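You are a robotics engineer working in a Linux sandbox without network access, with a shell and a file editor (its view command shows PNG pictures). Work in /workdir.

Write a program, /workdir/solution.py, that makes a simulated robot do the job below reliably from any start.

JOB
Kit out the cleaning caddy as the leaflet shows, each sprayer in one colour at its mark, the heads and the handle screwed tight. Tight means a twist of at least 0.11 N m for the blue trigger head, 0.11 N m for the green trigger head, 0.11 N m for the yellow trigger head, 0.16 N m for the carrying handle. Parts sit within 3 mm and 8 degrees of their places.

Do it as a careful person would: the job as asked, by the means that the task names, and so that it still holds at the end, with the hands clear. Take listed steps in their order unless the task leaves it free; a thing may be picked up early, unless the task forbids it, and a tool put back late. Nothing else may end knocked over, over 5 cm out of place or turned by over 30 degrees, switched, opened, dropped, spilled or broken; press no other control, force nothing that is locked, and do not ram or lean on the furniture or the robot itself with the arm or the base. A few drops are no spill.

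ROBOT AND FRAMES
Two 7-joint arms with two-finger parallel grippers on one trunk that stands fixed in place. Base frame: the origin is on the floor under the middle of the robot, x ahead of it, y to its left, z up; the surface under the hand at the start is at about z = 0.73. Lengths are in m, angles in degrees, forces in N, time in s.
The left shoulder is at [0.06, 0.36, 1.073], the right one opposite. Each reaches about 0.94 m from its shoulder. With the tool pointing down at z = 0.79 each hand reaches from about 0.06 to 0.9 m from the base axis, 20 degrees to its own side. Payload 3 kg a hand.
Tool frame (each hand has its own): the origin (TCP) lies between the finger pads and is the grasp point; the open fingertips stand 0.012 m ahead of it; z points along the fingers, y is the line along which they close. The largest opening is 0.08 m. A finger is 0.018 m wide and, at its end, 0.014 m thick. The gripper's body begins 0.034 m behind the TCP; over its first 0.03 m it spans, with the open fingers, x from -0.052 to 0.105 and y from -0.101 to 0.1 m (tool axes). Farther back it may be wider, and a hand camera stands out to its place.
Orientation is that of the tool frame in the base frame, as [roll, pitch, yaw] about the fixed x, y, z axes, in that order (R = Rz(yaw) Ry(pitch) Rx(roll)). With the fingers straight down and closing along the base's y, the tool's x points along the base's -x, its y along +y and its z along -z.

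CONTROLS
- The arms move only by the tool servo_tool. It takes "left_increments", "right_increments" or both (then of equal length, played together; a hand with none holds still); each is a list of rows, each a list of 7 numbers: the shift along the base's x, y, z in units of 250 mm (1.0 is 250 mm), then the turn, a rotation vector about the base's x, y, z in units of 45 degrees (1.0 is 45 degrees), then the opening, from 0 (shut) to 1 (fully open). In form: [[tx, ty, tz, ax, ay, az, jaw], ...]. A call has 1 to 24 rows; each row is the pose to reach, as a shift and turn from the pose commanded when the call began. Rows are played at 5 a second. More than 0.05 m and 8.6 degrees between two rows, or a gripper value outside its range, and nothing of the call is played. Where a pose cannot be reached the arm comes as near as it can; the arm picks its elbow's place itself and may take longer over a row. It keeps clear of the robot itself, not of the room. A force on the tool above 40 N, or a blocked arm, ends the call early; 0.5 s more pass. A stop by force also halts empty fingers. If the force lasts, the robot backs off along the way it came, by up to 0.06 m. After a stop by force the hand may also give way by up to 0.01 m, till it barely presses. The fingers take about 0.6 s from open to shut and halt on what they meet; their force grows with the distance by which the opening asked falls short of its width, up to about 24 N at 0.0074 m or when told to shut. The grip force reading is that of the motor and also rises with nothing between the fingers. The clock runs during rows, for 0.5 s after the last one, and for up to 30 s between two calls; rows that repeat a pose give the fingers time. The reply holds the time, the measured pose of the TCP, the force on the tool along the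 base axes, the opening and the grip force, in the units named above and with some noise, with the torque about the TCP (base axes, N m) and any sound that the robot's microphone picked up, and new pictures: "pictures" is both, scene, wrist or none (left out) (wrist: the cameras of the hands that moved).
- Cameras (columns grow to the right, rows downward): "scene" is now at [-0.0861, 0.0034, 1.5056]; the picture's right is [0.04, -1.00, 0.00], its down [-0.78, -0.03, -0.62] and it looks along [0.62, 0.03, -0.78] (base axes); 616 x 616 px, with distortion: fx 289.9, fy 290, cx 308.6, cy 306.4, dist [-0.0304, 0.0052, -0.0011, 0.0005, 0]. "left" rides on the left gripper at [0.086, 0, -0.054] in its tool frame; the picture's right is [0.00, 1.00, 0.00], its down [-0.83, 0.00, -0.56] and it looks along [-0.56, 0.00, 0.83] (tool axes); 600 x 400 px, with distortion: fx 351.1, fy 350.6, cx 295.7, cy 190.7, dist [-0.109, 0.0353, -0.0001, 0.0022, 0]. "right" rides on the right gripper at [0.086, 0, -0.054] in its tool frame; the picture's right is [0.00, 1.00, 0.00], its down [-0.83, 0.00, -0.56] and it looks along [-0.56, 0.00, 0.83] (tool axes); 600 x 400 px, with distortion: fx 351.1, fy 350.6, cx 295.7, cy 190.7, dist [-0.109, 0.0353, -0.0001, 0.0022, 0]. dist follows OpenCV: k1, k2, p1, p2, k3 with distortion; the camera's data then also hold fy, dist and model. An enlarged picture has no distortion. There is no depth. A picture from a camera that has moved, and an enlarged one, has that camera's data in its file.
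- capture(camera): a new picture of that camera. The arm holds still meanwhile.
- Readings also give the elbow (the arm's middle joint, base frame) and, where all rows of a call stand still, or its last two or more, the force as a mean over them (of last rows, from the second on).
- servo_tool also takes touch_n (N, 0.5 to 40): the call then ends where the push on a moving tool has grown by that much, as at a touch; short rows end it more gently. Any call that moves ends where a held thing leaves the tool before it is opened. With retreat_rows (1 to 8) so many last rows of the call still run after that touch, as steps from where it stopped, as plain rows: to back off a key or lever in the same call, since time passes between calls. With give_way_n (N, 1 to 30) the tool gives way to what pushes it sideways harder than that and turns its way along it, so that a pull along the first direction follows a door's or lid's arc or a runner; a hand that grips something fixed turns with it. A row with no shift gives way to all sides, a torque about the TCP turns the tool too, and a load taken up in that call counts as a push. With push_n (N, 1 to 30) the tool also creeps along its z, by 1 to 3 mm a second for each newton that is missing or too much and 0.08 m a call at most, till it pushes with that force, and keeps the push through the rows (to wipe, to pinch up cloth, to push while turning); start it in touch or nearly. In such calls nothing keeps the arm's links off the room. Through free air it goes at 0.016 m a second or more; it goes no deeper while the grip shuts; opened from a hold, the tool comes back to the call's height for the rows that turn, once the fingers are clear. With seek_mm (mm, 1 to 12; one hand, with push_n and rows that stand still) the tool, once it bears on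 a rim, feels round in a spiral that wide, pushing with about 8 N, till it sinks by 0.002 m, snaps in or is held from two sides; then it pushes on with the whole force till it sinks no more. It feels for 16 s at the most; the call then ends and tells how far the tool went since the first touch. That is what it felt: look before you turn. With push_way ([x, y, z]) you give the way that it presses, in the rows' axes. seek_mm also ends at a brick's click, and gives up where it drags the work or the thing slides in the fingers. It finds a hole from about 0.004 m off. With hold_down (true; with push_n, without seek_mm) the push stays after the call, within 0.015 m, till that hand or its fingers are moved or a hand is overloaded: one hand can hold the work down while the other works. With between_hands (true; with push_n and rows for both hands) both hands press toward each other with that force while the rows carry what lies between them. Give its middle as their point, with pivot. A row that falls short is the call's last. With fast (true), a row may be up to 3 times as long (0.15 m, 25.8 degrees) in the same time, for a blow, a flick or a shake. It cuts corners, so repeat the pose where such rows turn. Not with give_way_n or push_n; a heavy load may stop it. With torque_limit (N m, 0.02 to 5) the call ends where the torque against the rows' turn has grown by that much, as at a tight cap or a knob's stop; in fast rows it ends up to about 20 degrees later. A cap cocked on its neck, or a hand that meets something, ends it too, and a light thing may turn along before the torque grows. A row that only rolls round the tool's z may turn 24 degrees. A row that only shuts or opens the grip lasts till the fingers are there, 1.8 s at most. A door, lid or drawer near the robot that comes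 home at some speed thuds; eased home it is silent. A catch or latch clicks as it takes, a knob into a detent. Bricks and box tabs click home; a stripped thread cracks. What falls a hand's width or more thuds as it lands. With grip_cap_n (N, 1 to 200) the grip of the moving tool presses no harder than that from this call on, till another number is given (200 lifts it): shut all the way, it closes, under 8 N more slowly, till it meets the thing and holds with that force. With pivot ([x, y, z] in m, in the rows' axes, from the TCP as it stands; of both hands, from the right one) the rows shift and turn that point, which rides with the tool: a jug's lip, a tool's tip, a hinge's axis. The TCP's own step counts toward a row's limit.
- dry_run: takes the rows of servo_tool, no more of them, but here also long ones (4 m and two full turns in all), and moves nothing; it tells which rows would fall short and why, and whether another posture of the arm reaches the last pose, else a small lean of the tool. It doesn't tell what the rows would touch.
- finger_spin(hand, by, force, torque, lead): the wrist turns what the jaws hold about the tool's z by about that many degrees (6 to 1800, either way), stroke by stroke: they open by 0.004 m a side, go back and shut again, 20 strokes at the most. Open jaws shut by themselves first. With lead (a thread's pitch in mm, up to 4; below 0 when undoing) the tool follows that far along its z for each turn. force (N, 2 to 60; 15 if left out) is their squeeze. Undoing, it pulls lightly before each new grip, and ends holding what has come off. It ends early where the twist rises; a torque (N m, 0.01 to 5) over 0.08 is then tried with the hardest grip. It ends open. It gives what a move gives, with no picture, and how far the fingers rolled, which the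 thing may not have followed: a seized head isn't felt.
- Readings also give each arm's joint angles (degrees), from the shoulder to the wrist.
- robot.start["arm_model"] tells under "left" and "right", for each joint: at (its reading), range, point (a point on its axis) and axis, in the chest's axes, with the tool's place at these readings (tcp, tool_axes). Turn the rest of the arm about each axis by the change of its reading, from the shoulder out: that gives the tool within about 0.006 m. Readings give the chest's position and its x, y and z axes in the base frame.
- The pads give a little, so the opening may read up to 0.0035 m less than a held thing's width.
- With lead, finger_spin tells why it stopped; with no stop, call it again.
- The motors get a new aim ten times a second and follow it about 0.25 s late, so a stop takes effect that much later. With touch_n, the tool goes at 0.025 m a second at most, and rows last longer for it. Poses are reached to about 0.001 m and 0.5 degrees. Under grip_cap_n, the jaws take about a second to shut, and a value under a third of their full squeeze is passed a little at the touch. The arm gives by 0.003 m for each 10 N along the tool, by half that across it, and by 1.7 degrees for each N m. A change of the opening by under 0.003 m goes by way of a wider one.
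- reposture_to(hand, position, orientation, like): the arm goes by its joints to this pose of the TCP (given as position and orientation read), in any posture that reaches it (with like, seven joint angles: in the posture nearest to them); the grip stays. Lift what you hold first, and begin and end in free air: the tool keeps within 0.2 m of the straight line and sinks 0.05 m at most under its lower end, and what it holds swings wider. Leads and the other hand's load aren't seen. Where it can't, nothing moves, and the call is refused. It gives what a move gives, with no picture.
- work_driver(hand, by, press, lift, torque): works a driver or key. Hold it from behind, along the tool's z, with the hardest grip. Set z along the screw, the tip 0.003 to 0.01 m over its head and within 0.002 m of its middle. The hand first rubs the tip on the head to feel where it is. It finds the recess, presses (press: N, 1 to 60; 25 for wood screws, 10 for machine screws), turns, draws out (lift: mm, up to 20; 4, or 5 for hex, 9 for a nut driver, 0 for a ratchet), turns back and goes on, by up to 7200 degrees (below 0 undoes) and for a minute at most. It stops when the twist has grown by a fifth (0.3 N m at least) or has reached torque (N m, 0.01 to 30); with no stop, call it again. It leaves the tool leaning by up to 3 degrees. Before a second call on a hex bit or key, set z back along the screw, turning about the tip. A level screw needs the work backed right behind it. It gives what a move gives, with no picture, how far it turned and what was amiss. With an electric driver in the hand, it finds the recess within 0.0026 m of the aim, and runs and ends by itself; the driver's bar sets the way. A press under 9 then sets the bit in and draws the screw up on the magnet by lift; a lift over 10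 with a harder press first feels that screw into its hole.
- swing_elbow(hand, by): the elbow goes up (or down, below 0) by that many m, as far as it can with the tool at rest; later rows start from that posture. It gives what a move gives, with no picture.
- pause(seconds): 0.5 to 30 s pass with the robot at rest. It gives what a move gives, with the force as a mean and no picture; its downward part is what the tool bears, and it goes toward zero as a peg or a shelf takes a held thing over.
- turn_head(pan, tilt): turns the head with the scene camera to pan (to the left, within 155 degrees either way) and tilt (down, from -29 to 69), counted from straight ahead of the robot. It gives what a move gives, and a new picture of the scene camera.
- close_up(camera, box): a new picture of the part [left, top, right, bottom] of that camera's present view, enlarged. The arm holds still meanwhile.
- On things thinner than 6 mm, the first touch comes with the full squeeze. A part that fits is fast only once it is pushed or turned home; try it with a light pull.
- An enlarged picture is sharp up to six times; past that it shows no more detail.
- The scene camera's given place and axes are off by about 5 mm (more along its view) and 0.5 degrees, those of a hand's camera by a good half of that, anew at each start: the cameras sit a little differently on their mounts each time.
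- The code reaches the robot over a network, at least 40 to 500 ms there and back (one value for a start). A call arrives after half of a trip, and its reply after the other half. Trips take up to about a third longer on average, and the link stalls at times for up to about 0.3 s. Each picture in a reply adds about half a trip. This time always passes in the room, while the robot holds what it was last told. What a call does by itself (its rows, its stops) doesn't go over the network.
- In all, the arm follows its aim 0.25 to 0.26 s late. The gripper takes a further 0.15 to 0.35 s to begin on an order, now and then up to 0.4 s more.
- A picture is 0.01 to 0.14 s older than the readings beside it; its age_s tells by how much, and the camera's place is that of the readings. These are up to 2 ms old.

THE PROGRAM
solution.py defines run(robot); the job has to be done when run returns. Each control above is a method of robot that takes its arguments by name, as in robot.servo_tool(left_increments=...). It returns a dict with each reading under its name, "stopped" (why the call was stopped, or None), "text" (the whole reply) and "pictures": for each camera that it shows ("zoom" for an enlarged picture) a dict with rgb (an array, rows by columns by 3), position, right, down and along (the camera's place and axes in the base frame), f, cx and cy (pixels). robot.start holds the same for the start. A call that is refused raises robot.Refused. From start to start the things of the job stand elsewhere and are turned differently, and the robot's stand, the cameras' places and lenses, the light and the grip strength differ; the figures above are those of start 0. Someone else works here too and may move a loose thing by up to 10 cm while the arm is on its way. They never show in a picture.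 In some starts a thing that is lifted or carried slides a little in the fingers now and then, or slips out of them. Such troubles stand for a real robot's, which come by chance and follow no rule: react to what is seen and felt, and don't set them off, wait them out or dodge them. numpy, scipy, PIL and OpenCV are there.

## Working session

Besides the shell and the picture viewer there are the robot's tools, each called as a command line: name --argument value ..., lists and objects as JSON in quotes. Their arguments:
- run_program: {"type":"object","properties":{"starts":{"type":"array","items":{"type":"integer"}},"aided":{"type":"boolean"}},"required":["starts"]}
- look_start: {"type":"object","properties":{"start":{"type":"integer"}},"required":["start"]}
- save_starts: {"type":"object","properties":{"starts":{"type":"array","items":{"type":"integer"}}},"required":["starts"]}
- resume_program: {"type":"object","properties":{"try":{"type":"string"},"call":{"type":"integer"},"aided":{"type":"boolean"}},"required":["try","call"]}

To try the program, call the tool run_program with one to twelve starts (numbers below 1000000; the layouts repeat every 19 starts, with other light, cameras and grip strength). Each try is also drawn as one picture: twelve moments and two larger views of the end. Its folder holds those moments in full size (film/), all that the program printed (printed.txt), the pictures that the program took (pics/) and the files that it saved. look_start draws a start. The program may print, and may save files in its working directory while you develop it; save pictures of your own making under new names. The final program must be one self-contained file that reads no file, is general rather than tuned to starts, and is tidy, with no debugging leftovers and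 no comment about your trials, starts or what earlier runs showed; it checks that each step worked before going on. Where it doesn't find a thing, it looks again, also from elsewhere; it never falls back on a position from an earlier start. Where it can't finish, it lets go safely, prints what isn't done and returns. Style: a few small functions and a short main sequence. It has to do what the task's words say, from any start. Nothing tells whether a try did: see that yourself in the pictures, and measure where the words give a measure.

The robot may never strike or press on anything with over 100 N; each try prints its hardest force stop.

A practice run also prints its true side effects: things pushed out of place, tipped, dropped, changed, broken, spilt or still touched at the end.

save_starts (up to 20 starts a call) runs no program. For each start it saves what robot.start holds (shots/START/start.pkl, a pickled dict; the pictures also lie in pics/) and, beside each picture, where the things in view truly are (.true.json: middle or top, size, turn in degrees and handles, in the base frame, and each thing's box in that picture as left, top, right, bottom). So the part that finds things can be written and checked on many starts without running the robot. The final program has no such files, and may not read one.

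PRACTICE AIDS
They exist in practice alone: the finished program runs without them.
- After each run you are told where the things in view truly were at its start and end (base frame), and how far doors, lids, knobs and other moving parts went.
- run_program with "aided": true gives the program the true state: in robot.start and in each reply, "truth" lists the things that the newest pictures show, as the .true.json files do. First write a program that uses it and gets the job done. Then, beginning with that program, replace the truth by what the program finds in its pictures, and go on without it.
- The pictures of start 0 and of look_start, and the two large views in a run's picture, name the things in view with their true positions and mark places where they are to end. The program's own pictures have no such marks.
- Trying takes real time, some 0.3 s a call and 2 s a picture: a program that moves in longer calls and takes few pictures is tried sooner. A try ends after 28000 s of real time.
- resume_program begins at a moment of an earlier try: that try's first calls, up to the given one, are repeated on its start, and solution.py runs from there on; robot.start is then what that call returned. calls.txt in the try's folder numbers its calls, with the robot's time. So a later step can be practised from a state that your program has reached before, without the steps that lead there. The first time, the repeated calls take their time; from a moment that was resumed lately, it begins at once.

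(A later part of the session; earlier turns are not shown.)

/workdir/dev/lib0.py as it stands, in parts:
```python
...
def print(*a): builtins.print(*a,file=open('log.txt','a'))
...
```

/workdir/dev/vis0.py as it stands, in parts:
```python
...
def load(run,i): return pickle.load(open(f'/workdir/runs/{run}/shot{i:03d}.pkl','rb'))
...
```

View /workdir/dev/a.png

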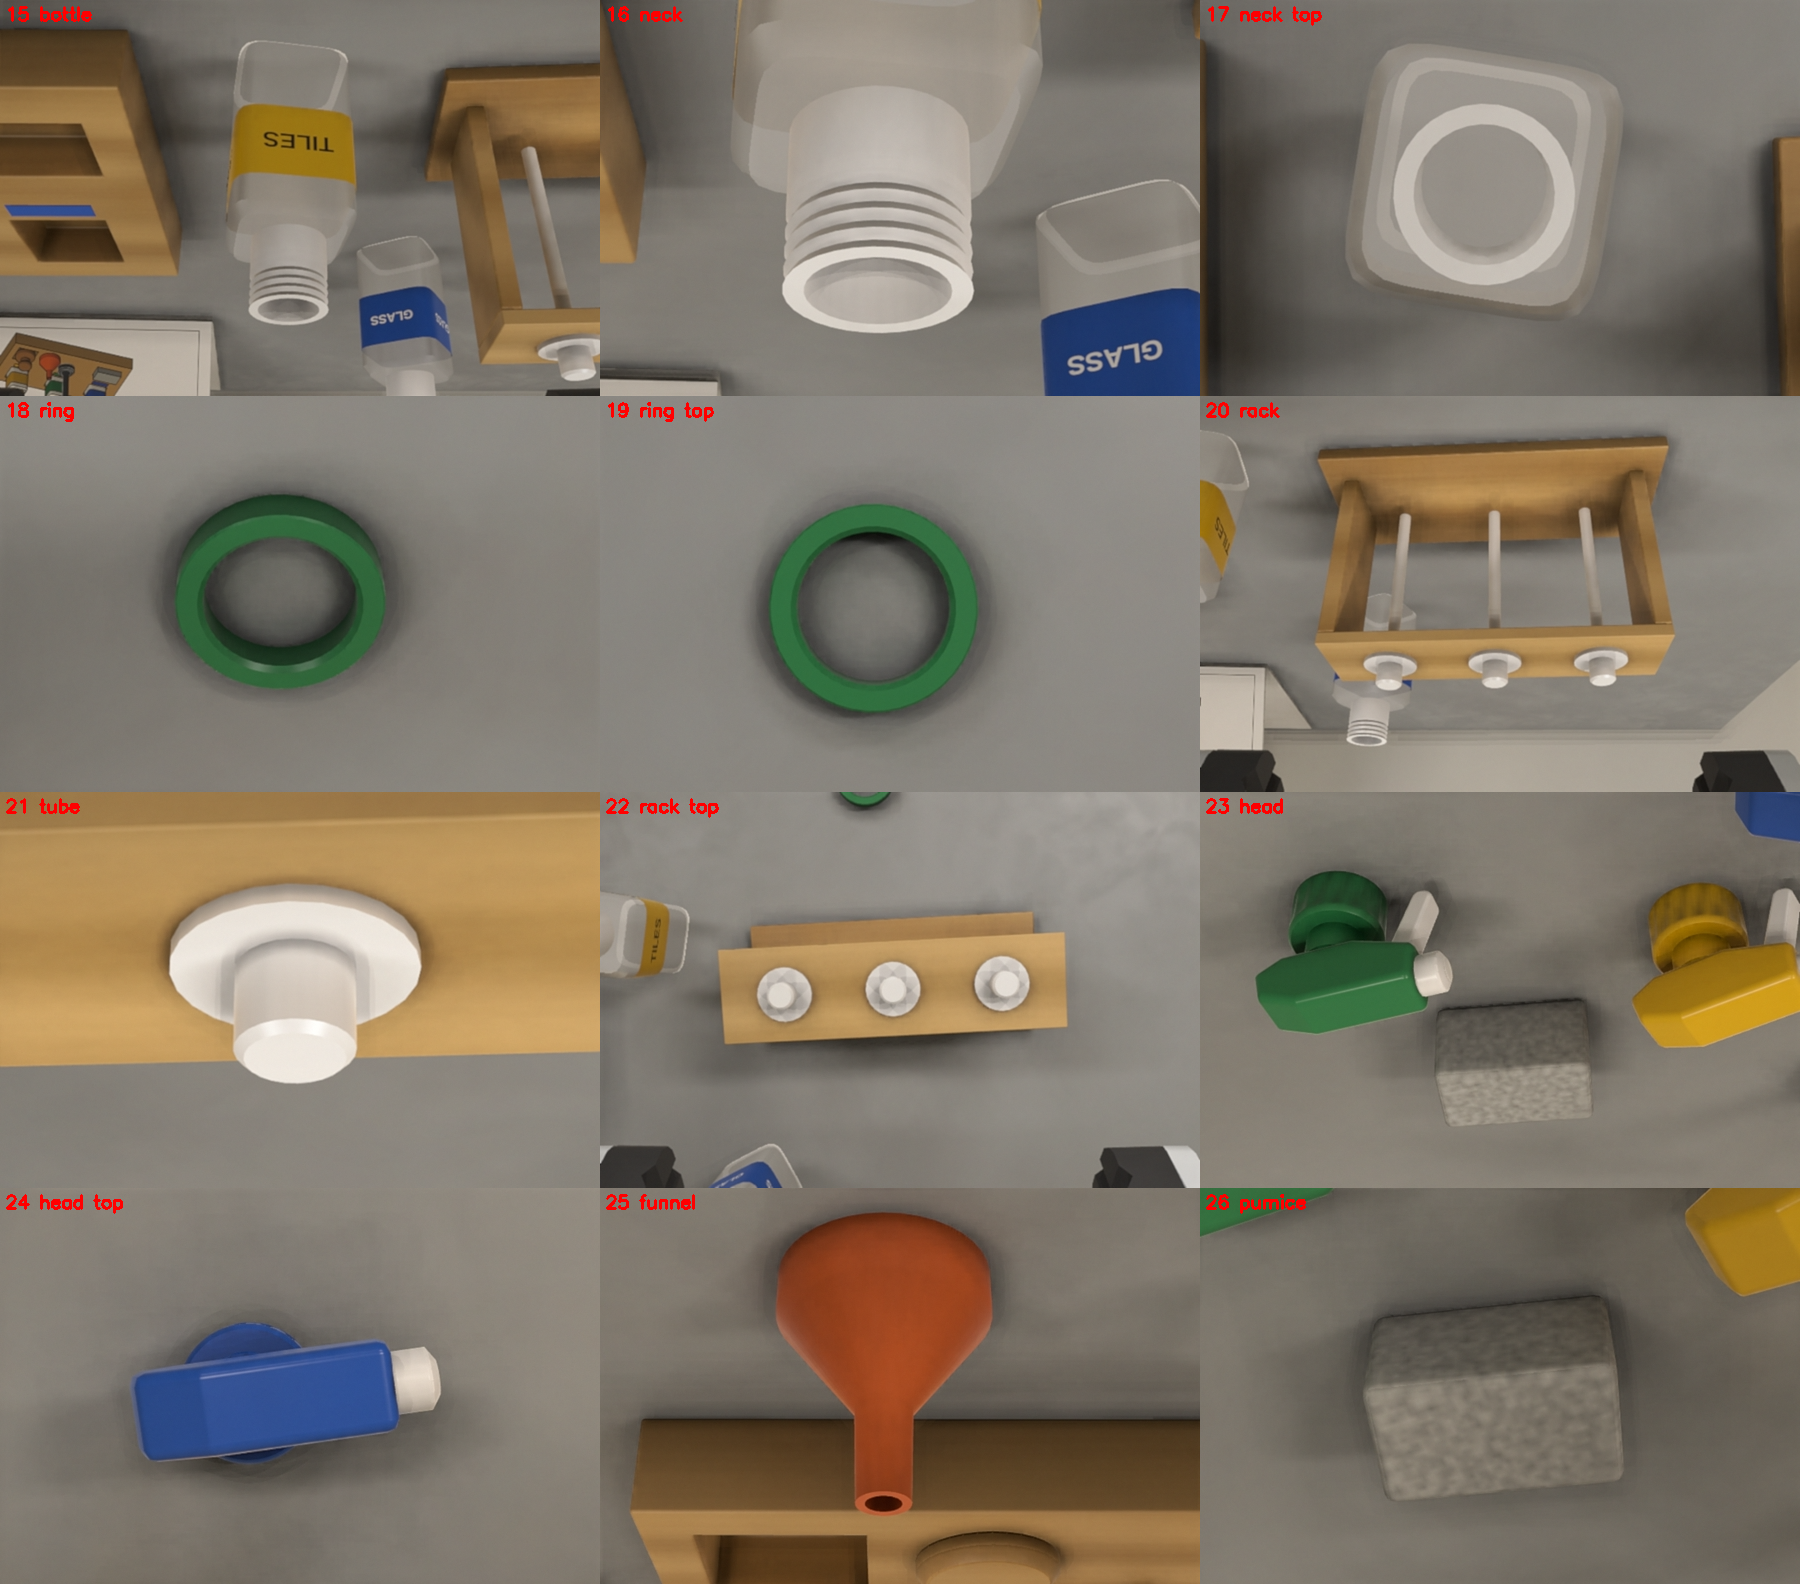

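View /workdir/dev/m0.png

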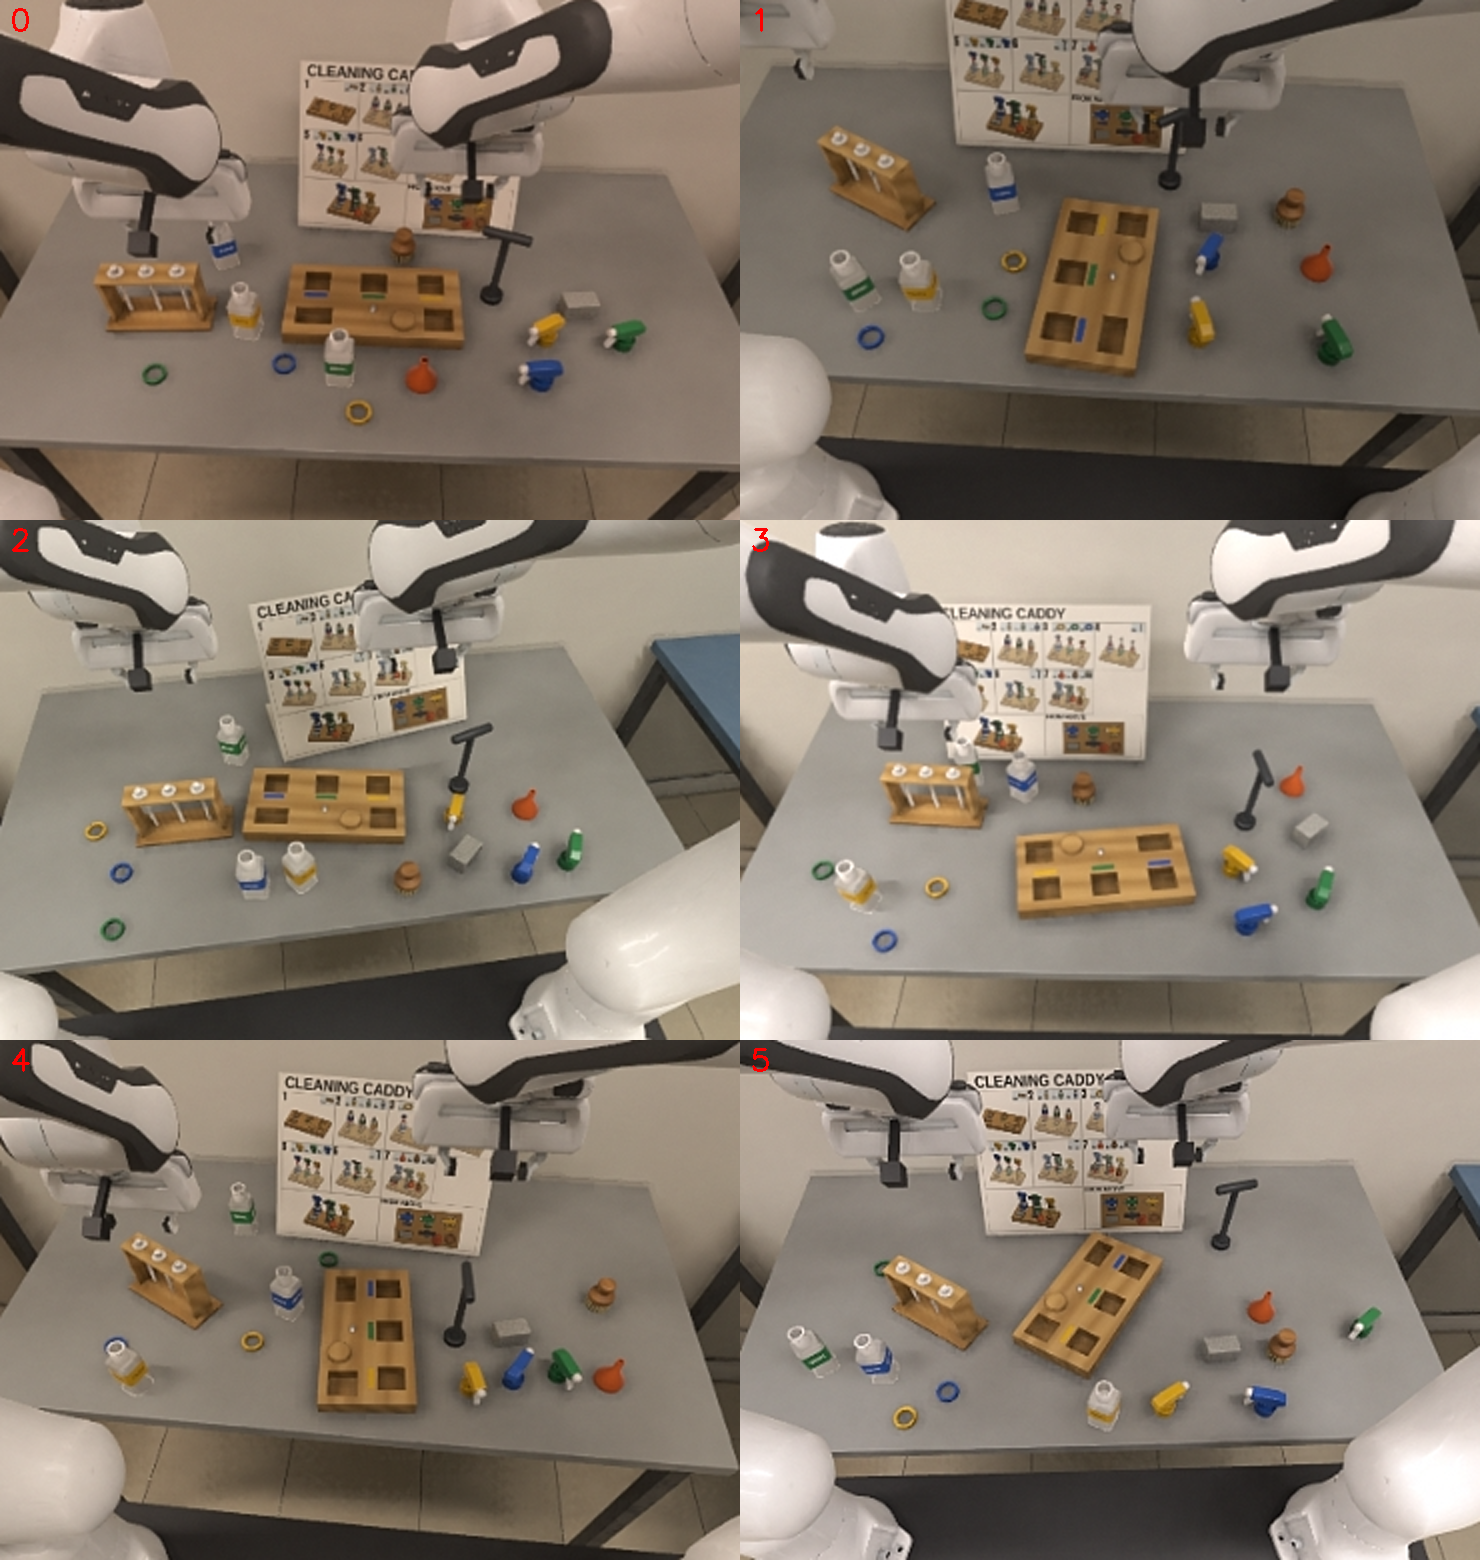

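```bash
cd /workdir && python3 -c "
import cv2,json,glob
for f in sorted(glob.glob('runs/002_start0/pics/*zoom.png')):
    im=cv2.imread(f); print(f,im.shape, {k:v for k,v in json.load(open(f[:-3]+'json')).items() if k in('f','cx','cy')})
"; cat runs/002_start0/calls.txt | cut -c1-200; cat dev/mont.py; cat shots/0/pics/000_scene.true.json | head -60
```

```text
runs/002_start0/pics/002_zoom.png (616, 616, 3) {'f': 1362.5, 'cx': 182.7, 'cy': 740.1}
runs/002_start0/pics/003_zoom.png (616, 616, 3) {'f': 2730.4, 'cx': 318.7, 'cy': 1409.0}
runs/002_start0/pics/004_zoom.png (616, 616, 3) {'f': 2719.8, 'cx': -248.1, 'cy': 1405.9}
runs/002_start0/pics/005_zoom.png (616, 616, 3) {'f': 2737.5, 'cx': 318.8, 'cy': 983.1}
runs/002_start0/pics/006_zoom.png (616, 616, 3) {'f': 2730.4, 'cx': -249.1, 'cy': 982.5}
runs/002_start0/pics/007_zoom.png (616, 616, 3) {'f': 1620.9, 'cx': 244.0, 'cy': 343.4}
runs/002_start0/pics/008_zoom.png (616, 616, 3) {'f': 1606.0, 'cx': 774.6, 'cy': 385.1}
runs/002_start0/pics/009_zoom.png (616, 616, 3) {'f': 1602.3, 'cx': -284.3, 'cy': 385.0}
runs/002_start0/pics/010_zoom.png (396, 600, 3) {'f': 681.3, 'cx': 291.8, 'cy': 179.0}
1 3.5 s servo_tool
2 4.2 s close_up
3 4.6 s close_up
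4 5.0 s close_up
5 5.5 s close_up
6 5.9 s close_up
7 6.4 s close_up
8 6.8 s close_up
9 7.3 s close_up
10 7.7 s close_up
import pickle,cv2,numpy as np,sys
def crop(i):
    s=pickle.load(open(f'shots/{i}/start.pkl','rb'))
    im=s['pictures']['scene']['rgb'][140:400,130:500]
    im=cv2.resize(im,None,fx=2,fy=2,interpolation=cv2.INTER_CUBIC)[...,::-1].copy()
    cv2.putText(im,str(i),(10,30),0,1,(0,0,255),2)
    return im
for k,ids in enumerate([range(0,6),range(6,12),range(12,18)]):
    ims=[crop(i) for i in ids]
    cv2.imwrite(f'dev/m{k}.png',np.vstack([np.hstack(ims[j:j+2]) for j in (0,2,4)]))
{"time_s": 0.0, "things": [{"name": "cleaning caddy", "centre": [0.585, -0.007, 0.751], "size": [0.3, 0.16, 0.042], "yaw": -90.0, "tilt": 0, "foot_top_z": [0.73, 0.772], "box": [270, 272, 362, 315]}, {"name": "blue-banded bottle", "centre": [0.698, 0.273, 0.782], "size": [0.044, 0.044, 0.104], "yaw": -62.0, "tilt": 0, "foot_top_z": [0.73, 0.834], "box": [233, 251, 250, 275]}, {"name": "blue neck ring", "centre": [0.463, 0.136, 0.734], "size": [0.037, 0.037, 0.008], "yaw": 170.0, "tilt": 0, "foot_top_z": [0.73, 0.738], "box": [266, 317, 278, 327]}, {"name": "dip tube", "centre": [0.558, 0.411, 0.797], "size": [0.025, 0.025, 0.102], "yaw": -87.0, "tilt": 0, "foot_top_z": [0.746, 0.848], "box": [183, 272, 197, 295]}, {"name": "green-banded bottle", "centre": [0.445, 0.044, 0.782], "size": [0.044, 0.044, 0.104], "yaw": -3.0, "tilt": 0, "foot_top_z": [0.73, 0.834], "box": [292, 304, 307, 333]}, {"name": "green neck ring", "centre": [0.433, 0.343, 0.734], "size": [0.037, 0.037, 0.008], "yaw": 123.0, "tilt": 0, "foot_top_z": [0.73, 0.738], "box": [201, 322, 214, 333]}, {"name": "dip tube", "centre": [0.561, 0.361, 0.797], "size": [0.025, 0.025, 0.102], "yaw": -87.0, "tilt": 0, "foot_top_z":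 [0.746, 0.848], "box": [199, 272, 211, 295]}, {"name": "yellow-banded bottle", "centre": [0.534, 0.205, 0.782], "size": [0.044, 0.044, 0.104], "yaw": -99.0, "tilt": 0, "foot_top_z": [0.73, 0.834], "box": [243, 281, 262, 310]}, {"name": "yellow neck ring", "centre": [0.375, 0.011, 0.734], "size": [0.037, 0.037, 0.008], "yaw": 55.0, "tilt": 0, "foot_top_z": [0.73, 0.738], "box": [303, 340, 315, 352]}, {"name": "dip tube", "centre": [0.563, 0.311, 0.797], "size": [0.025, 0.025, 0.102], "yaw": -87.0, "tilt": 0, "foot_top_z": [0.746, 0.848], "box": [214, 272, 225, 294]}, {"name": "pumice block", "centre": [0.596, -0.364, 0.748], "size": [0.06, 0.035, 0.036], "yaw": 96.0, "tilt": 0, "foot_top_z": [0.73, 0.766], "box": [408, 285, 430, 300]}, {"name": "round scrubbing brush", "centre": [0.727, -0.06, 0.76], "size": [0.047, 0.047, 0.06], "yaw": 53.0, "tilt": 0, "foot_top_z": [0.73, 0.79], "box": [325, 254, 338, 271]}, {"name": "small orange funnel", "centre": [0.44, -0.086, 0.759], "size": [0.05, 0.05, 0.058], "yaw": -18.0, "tilt": 0, "foot_top_z": [0.73, 0.788], "box": [332, 318, 349, 337]}, {"name": "blue trigger head", "centre": [0.441, -0.269, 0.756], "size": [0.069, 0.033, 0.053], "yaw": -82.0, "tilt": 0, "foot_top_z": [0.73, 0.783], "box": [389, 320, 411, 336]}, {"name": "green trigger head", "centre": [0.524, -0.42, 0.756], "size": [0.069, 0.033, 0.053], "yaw": -71.0, "tilt": 0, "foot_top_z": [0.73, 0.783], "box": [432, 300, 453, 317]}, {"name": "yellow trigger head", "centre": [0.527, -0.291, 0.756], "size": [0.069, 0.033, 0.053], "yaw": -58.0, "tilt": 0, "foot_top_z": [0.73, 0.783], "box": [394, 297, 412, 314]}]}
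```

View /workdir/dev/m1.png

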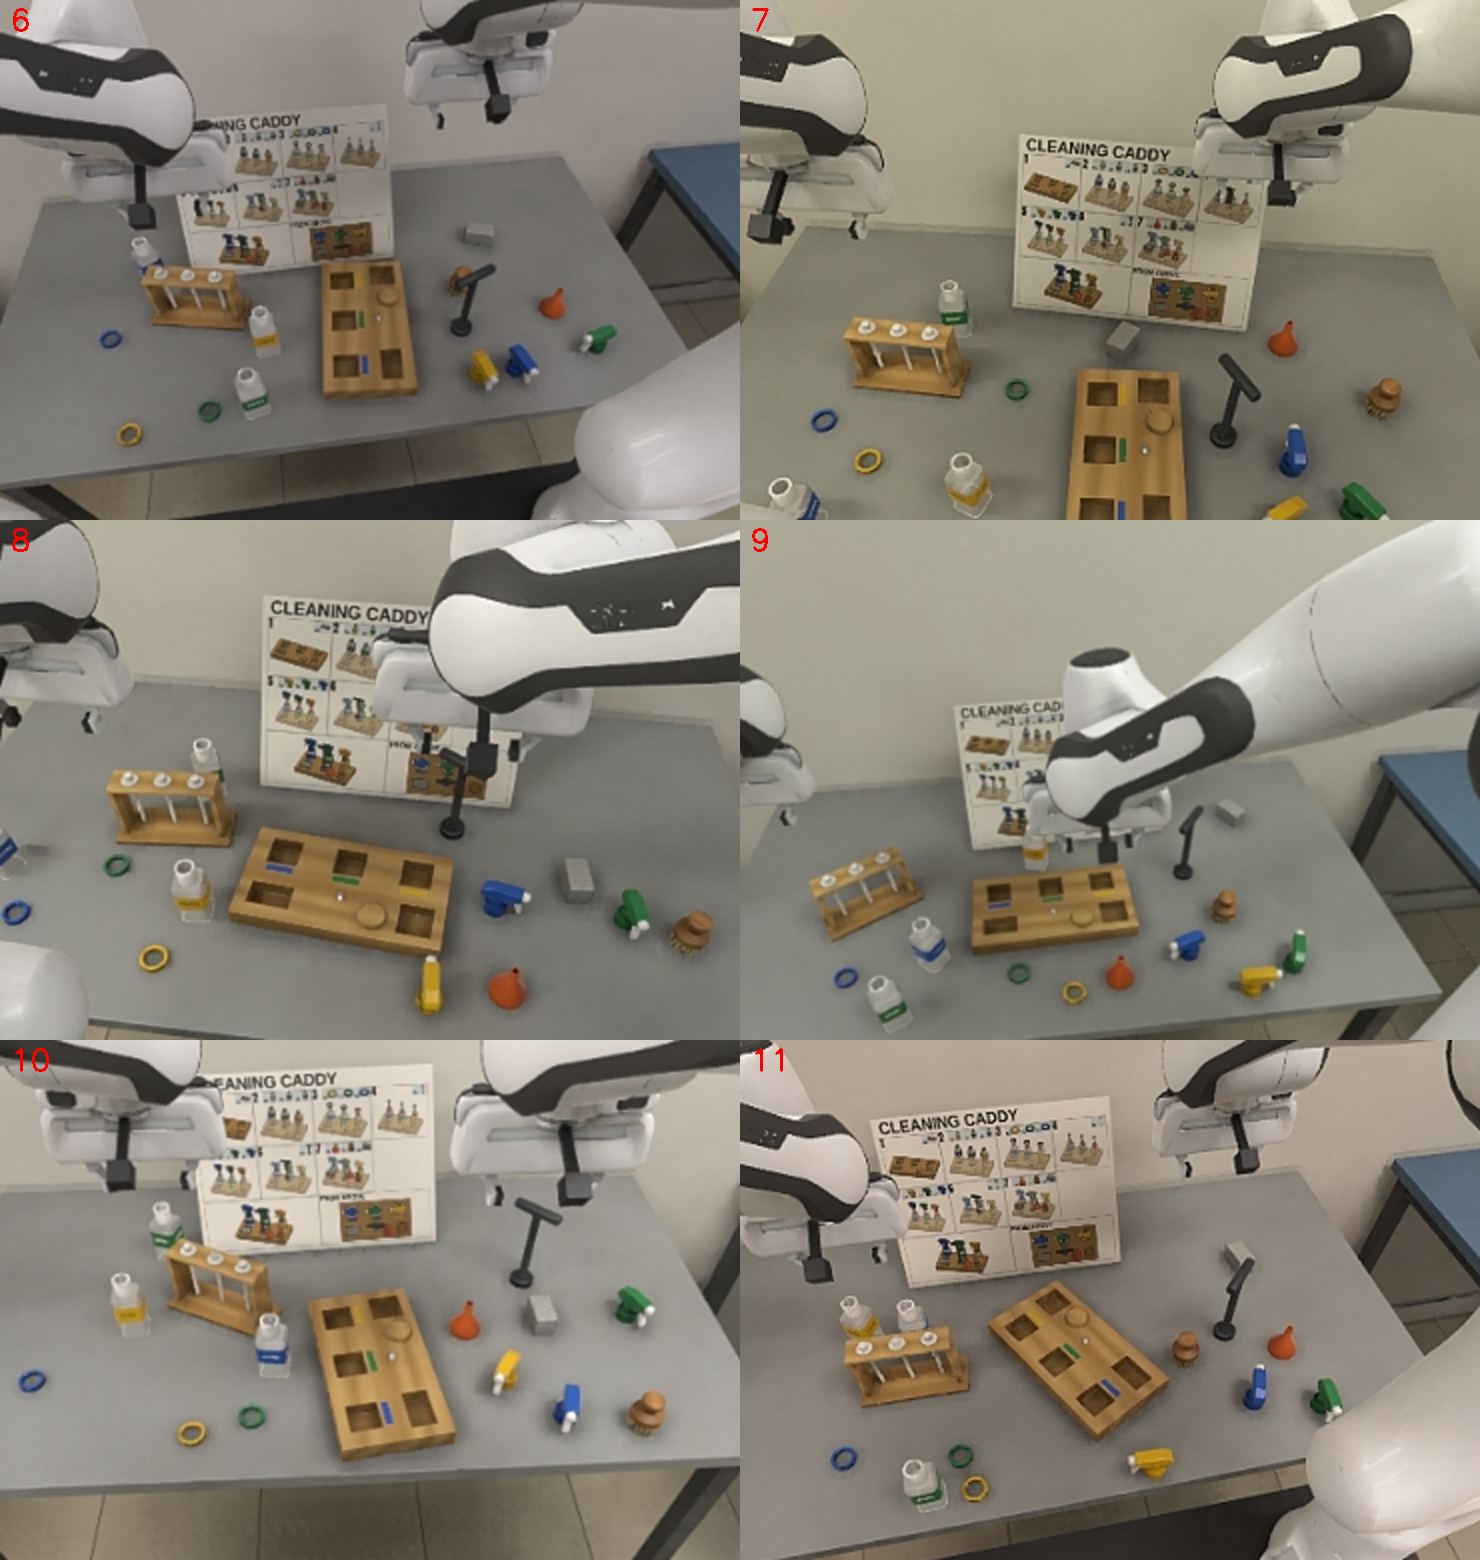

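View /workdir/dev/m2.png

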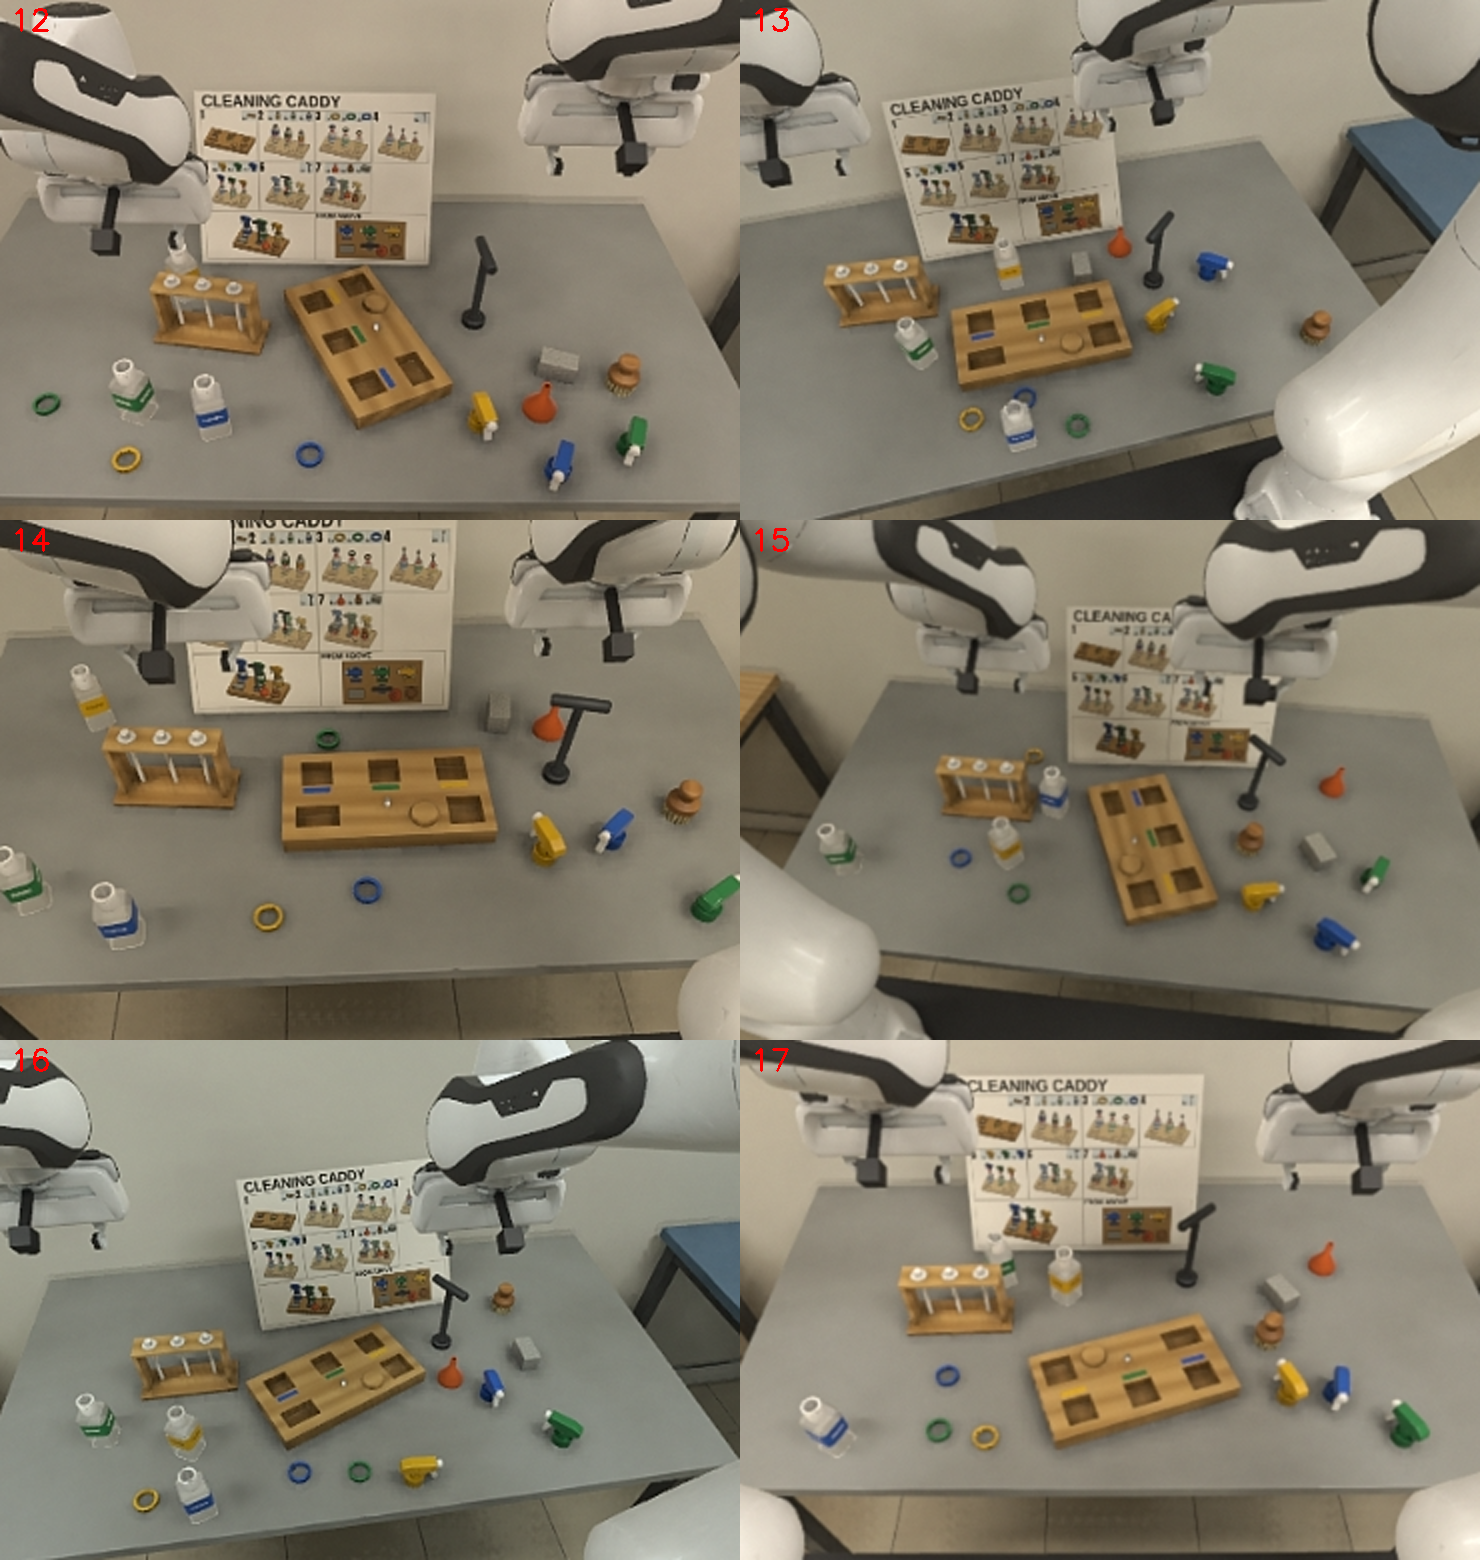

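```bash
cd /workdir && python3 -c "
import cv2,numpy as np
I=[cv2.imread(f'runs/002_start0/pics/00{i}_zoom.png') for i in (3,4,5,6)]
cv2.imwrite('dev/a.png',np.vstack([np.hstack(I[:2]),np.hstack(I[2:])]))
"; python3 - <<'E'
import sys; sys.path.insert(0,'/workdir/dev')
import pickle,glob
for r in ('005','007','008','009','010'):
    for f in sorted(glob.glob(f'/workdir/runs/{r}_start0/shot*.pkl')):
        p=pickle.load(open(f,'rb')); print(r,f[-7:-4],p['tag'],p['cam'],p['rgb'].shape,p['tcp'],round(p['f']))
E
```

```text
005 001 grip left (400, 600, 3) [0.697  0.2722 0.8205] 351
005 002 held left (400, 600, 3) [0.6972 0.2741 0.9999] 351
005 003 above left (400, 600, 3) [0.6255 0.0922 0.8607] 351
005 004 grip left (400, 600, 3) [0.4448 0.0436 0.8207] 351
005 005 held left (400, 600, 3) [0.4466 0.0441 0.9996] 351
005 006 above left (400, 600, 3) [ 0.6246 -0.0074  0.8604] 351
005 007 grip left (400, 600, 3) [0.5335 0.2035 0.8194] 351
005 008 held left (400, 600, 3) [0.5344 0.204  0.9995] 351
005 009 above left (400, 600, 3) [ 0.6245 -0.1068  0.8601] 351
005 010 grip left (400, 600, 3) [0.464  0.135  0.7433] 351
005 011 held left (400, 600, 3) [0.4635 0.1351 1.0015] 351
005 012 above left (400, 600, 3) [0.6261 0.0926 0.8654] 351
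005 013 grip left (400, 600, 3) [0.4339 0.3433 0.7434] 351
005 014 held left (400, 600, 3) [0.4335 0.3409 0.9985] 351
005 015 above left (400, 600, 3) [ 0.6249 -0.0068  0.8652] 351
005 016 grip left (400, 600, 3) [0.3757 0.0106 0.7431] 351
005 017 held left (400, 600, 3) [0.3741 0.0099 0.9991] 351
005 018 above left (400, 600, 3) [ 0.6249 -0.1072  0.8659] 351
005 019 grip left (400, 600, 3) [0.5585 0.4102 0.8485] 351
005 020 held left (400, 600, 3) [0.5578 0.412  1.0005] 351
005 021 above left (400, 600, 3) [0.6249 0.0928 0.9597] 351
005 022 grip left (400, 600, 3) [0.5613 0.361  0.8499] 351
005 023 held left (400, 600, 3) [0.5611 0.3596 1.0004] 351
005 024 above left (400, 600, 3) [ 0.625  -0.0076  0.9588] 351
005 025 grip left (400, 600, 3) [0.5635 0.3111 0.8492] 351
005 026 held left (400, 600, 3) [0.5612 0.3108 0.9992] 351
005 027 above left (400, 600, 3) [ 0.6241 -0.1077  0.9602] 351
007 001 grip left (400, 600, 3) [0.4462 0.0437 0.8262] 351
007 002 above left (400, 600, 3) [ 0.6235 -0.0095  0.8716] 351
007 003 grip left (400, 600, 3) [0.4334 0.3423 0.7447] 351
007 004 above left (400, 600, 3) [ 0.6239 -0.007   0.8717] 351
007 005 grip left (400, 600, 3) [0.5602 0.3618 0.8507] 351
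007 006 above left (400, 600, 3) [ 0.6269 -0.0062  0.8816] 351
007 007 grip right (400, 600, 3) [ 0.5258 -0.4272  0.7739] 351
007 008 above right (400, 600, 3) [ 0.6251 -0.007   0.9055] 351
009 001 head on bottle right (400, 600, 3) [ 0.6255 -0.006   0.902 ] 351
010 001 grip left (400, 600, 3) [0.5351 0.2053 0.8255] 351
010 002 above left (400, 600, 3) [ 0.6217 -0.1074  0.8644] 351
010 003 grip left (400, 600, 3) [0.5631 0.3099 0.8508] 351
010 004 above left (400, 600, 3) [ 0.6203 -0.1077  0.8694] 351
010 005 grip right (400, 600, 3) [ 0.5403 -0.2987  0.8396] 351
010 006 above right (400, 600, 3) [ 0.6244 -0.1078  0.8972] 351
010 007 grip right (400, 600, 3) [ 0.6249 -0.2191  0.8783] 351
010 008 above right (400, 600, 3) [ 0.5583 -0.0056  0.9331] 351
```

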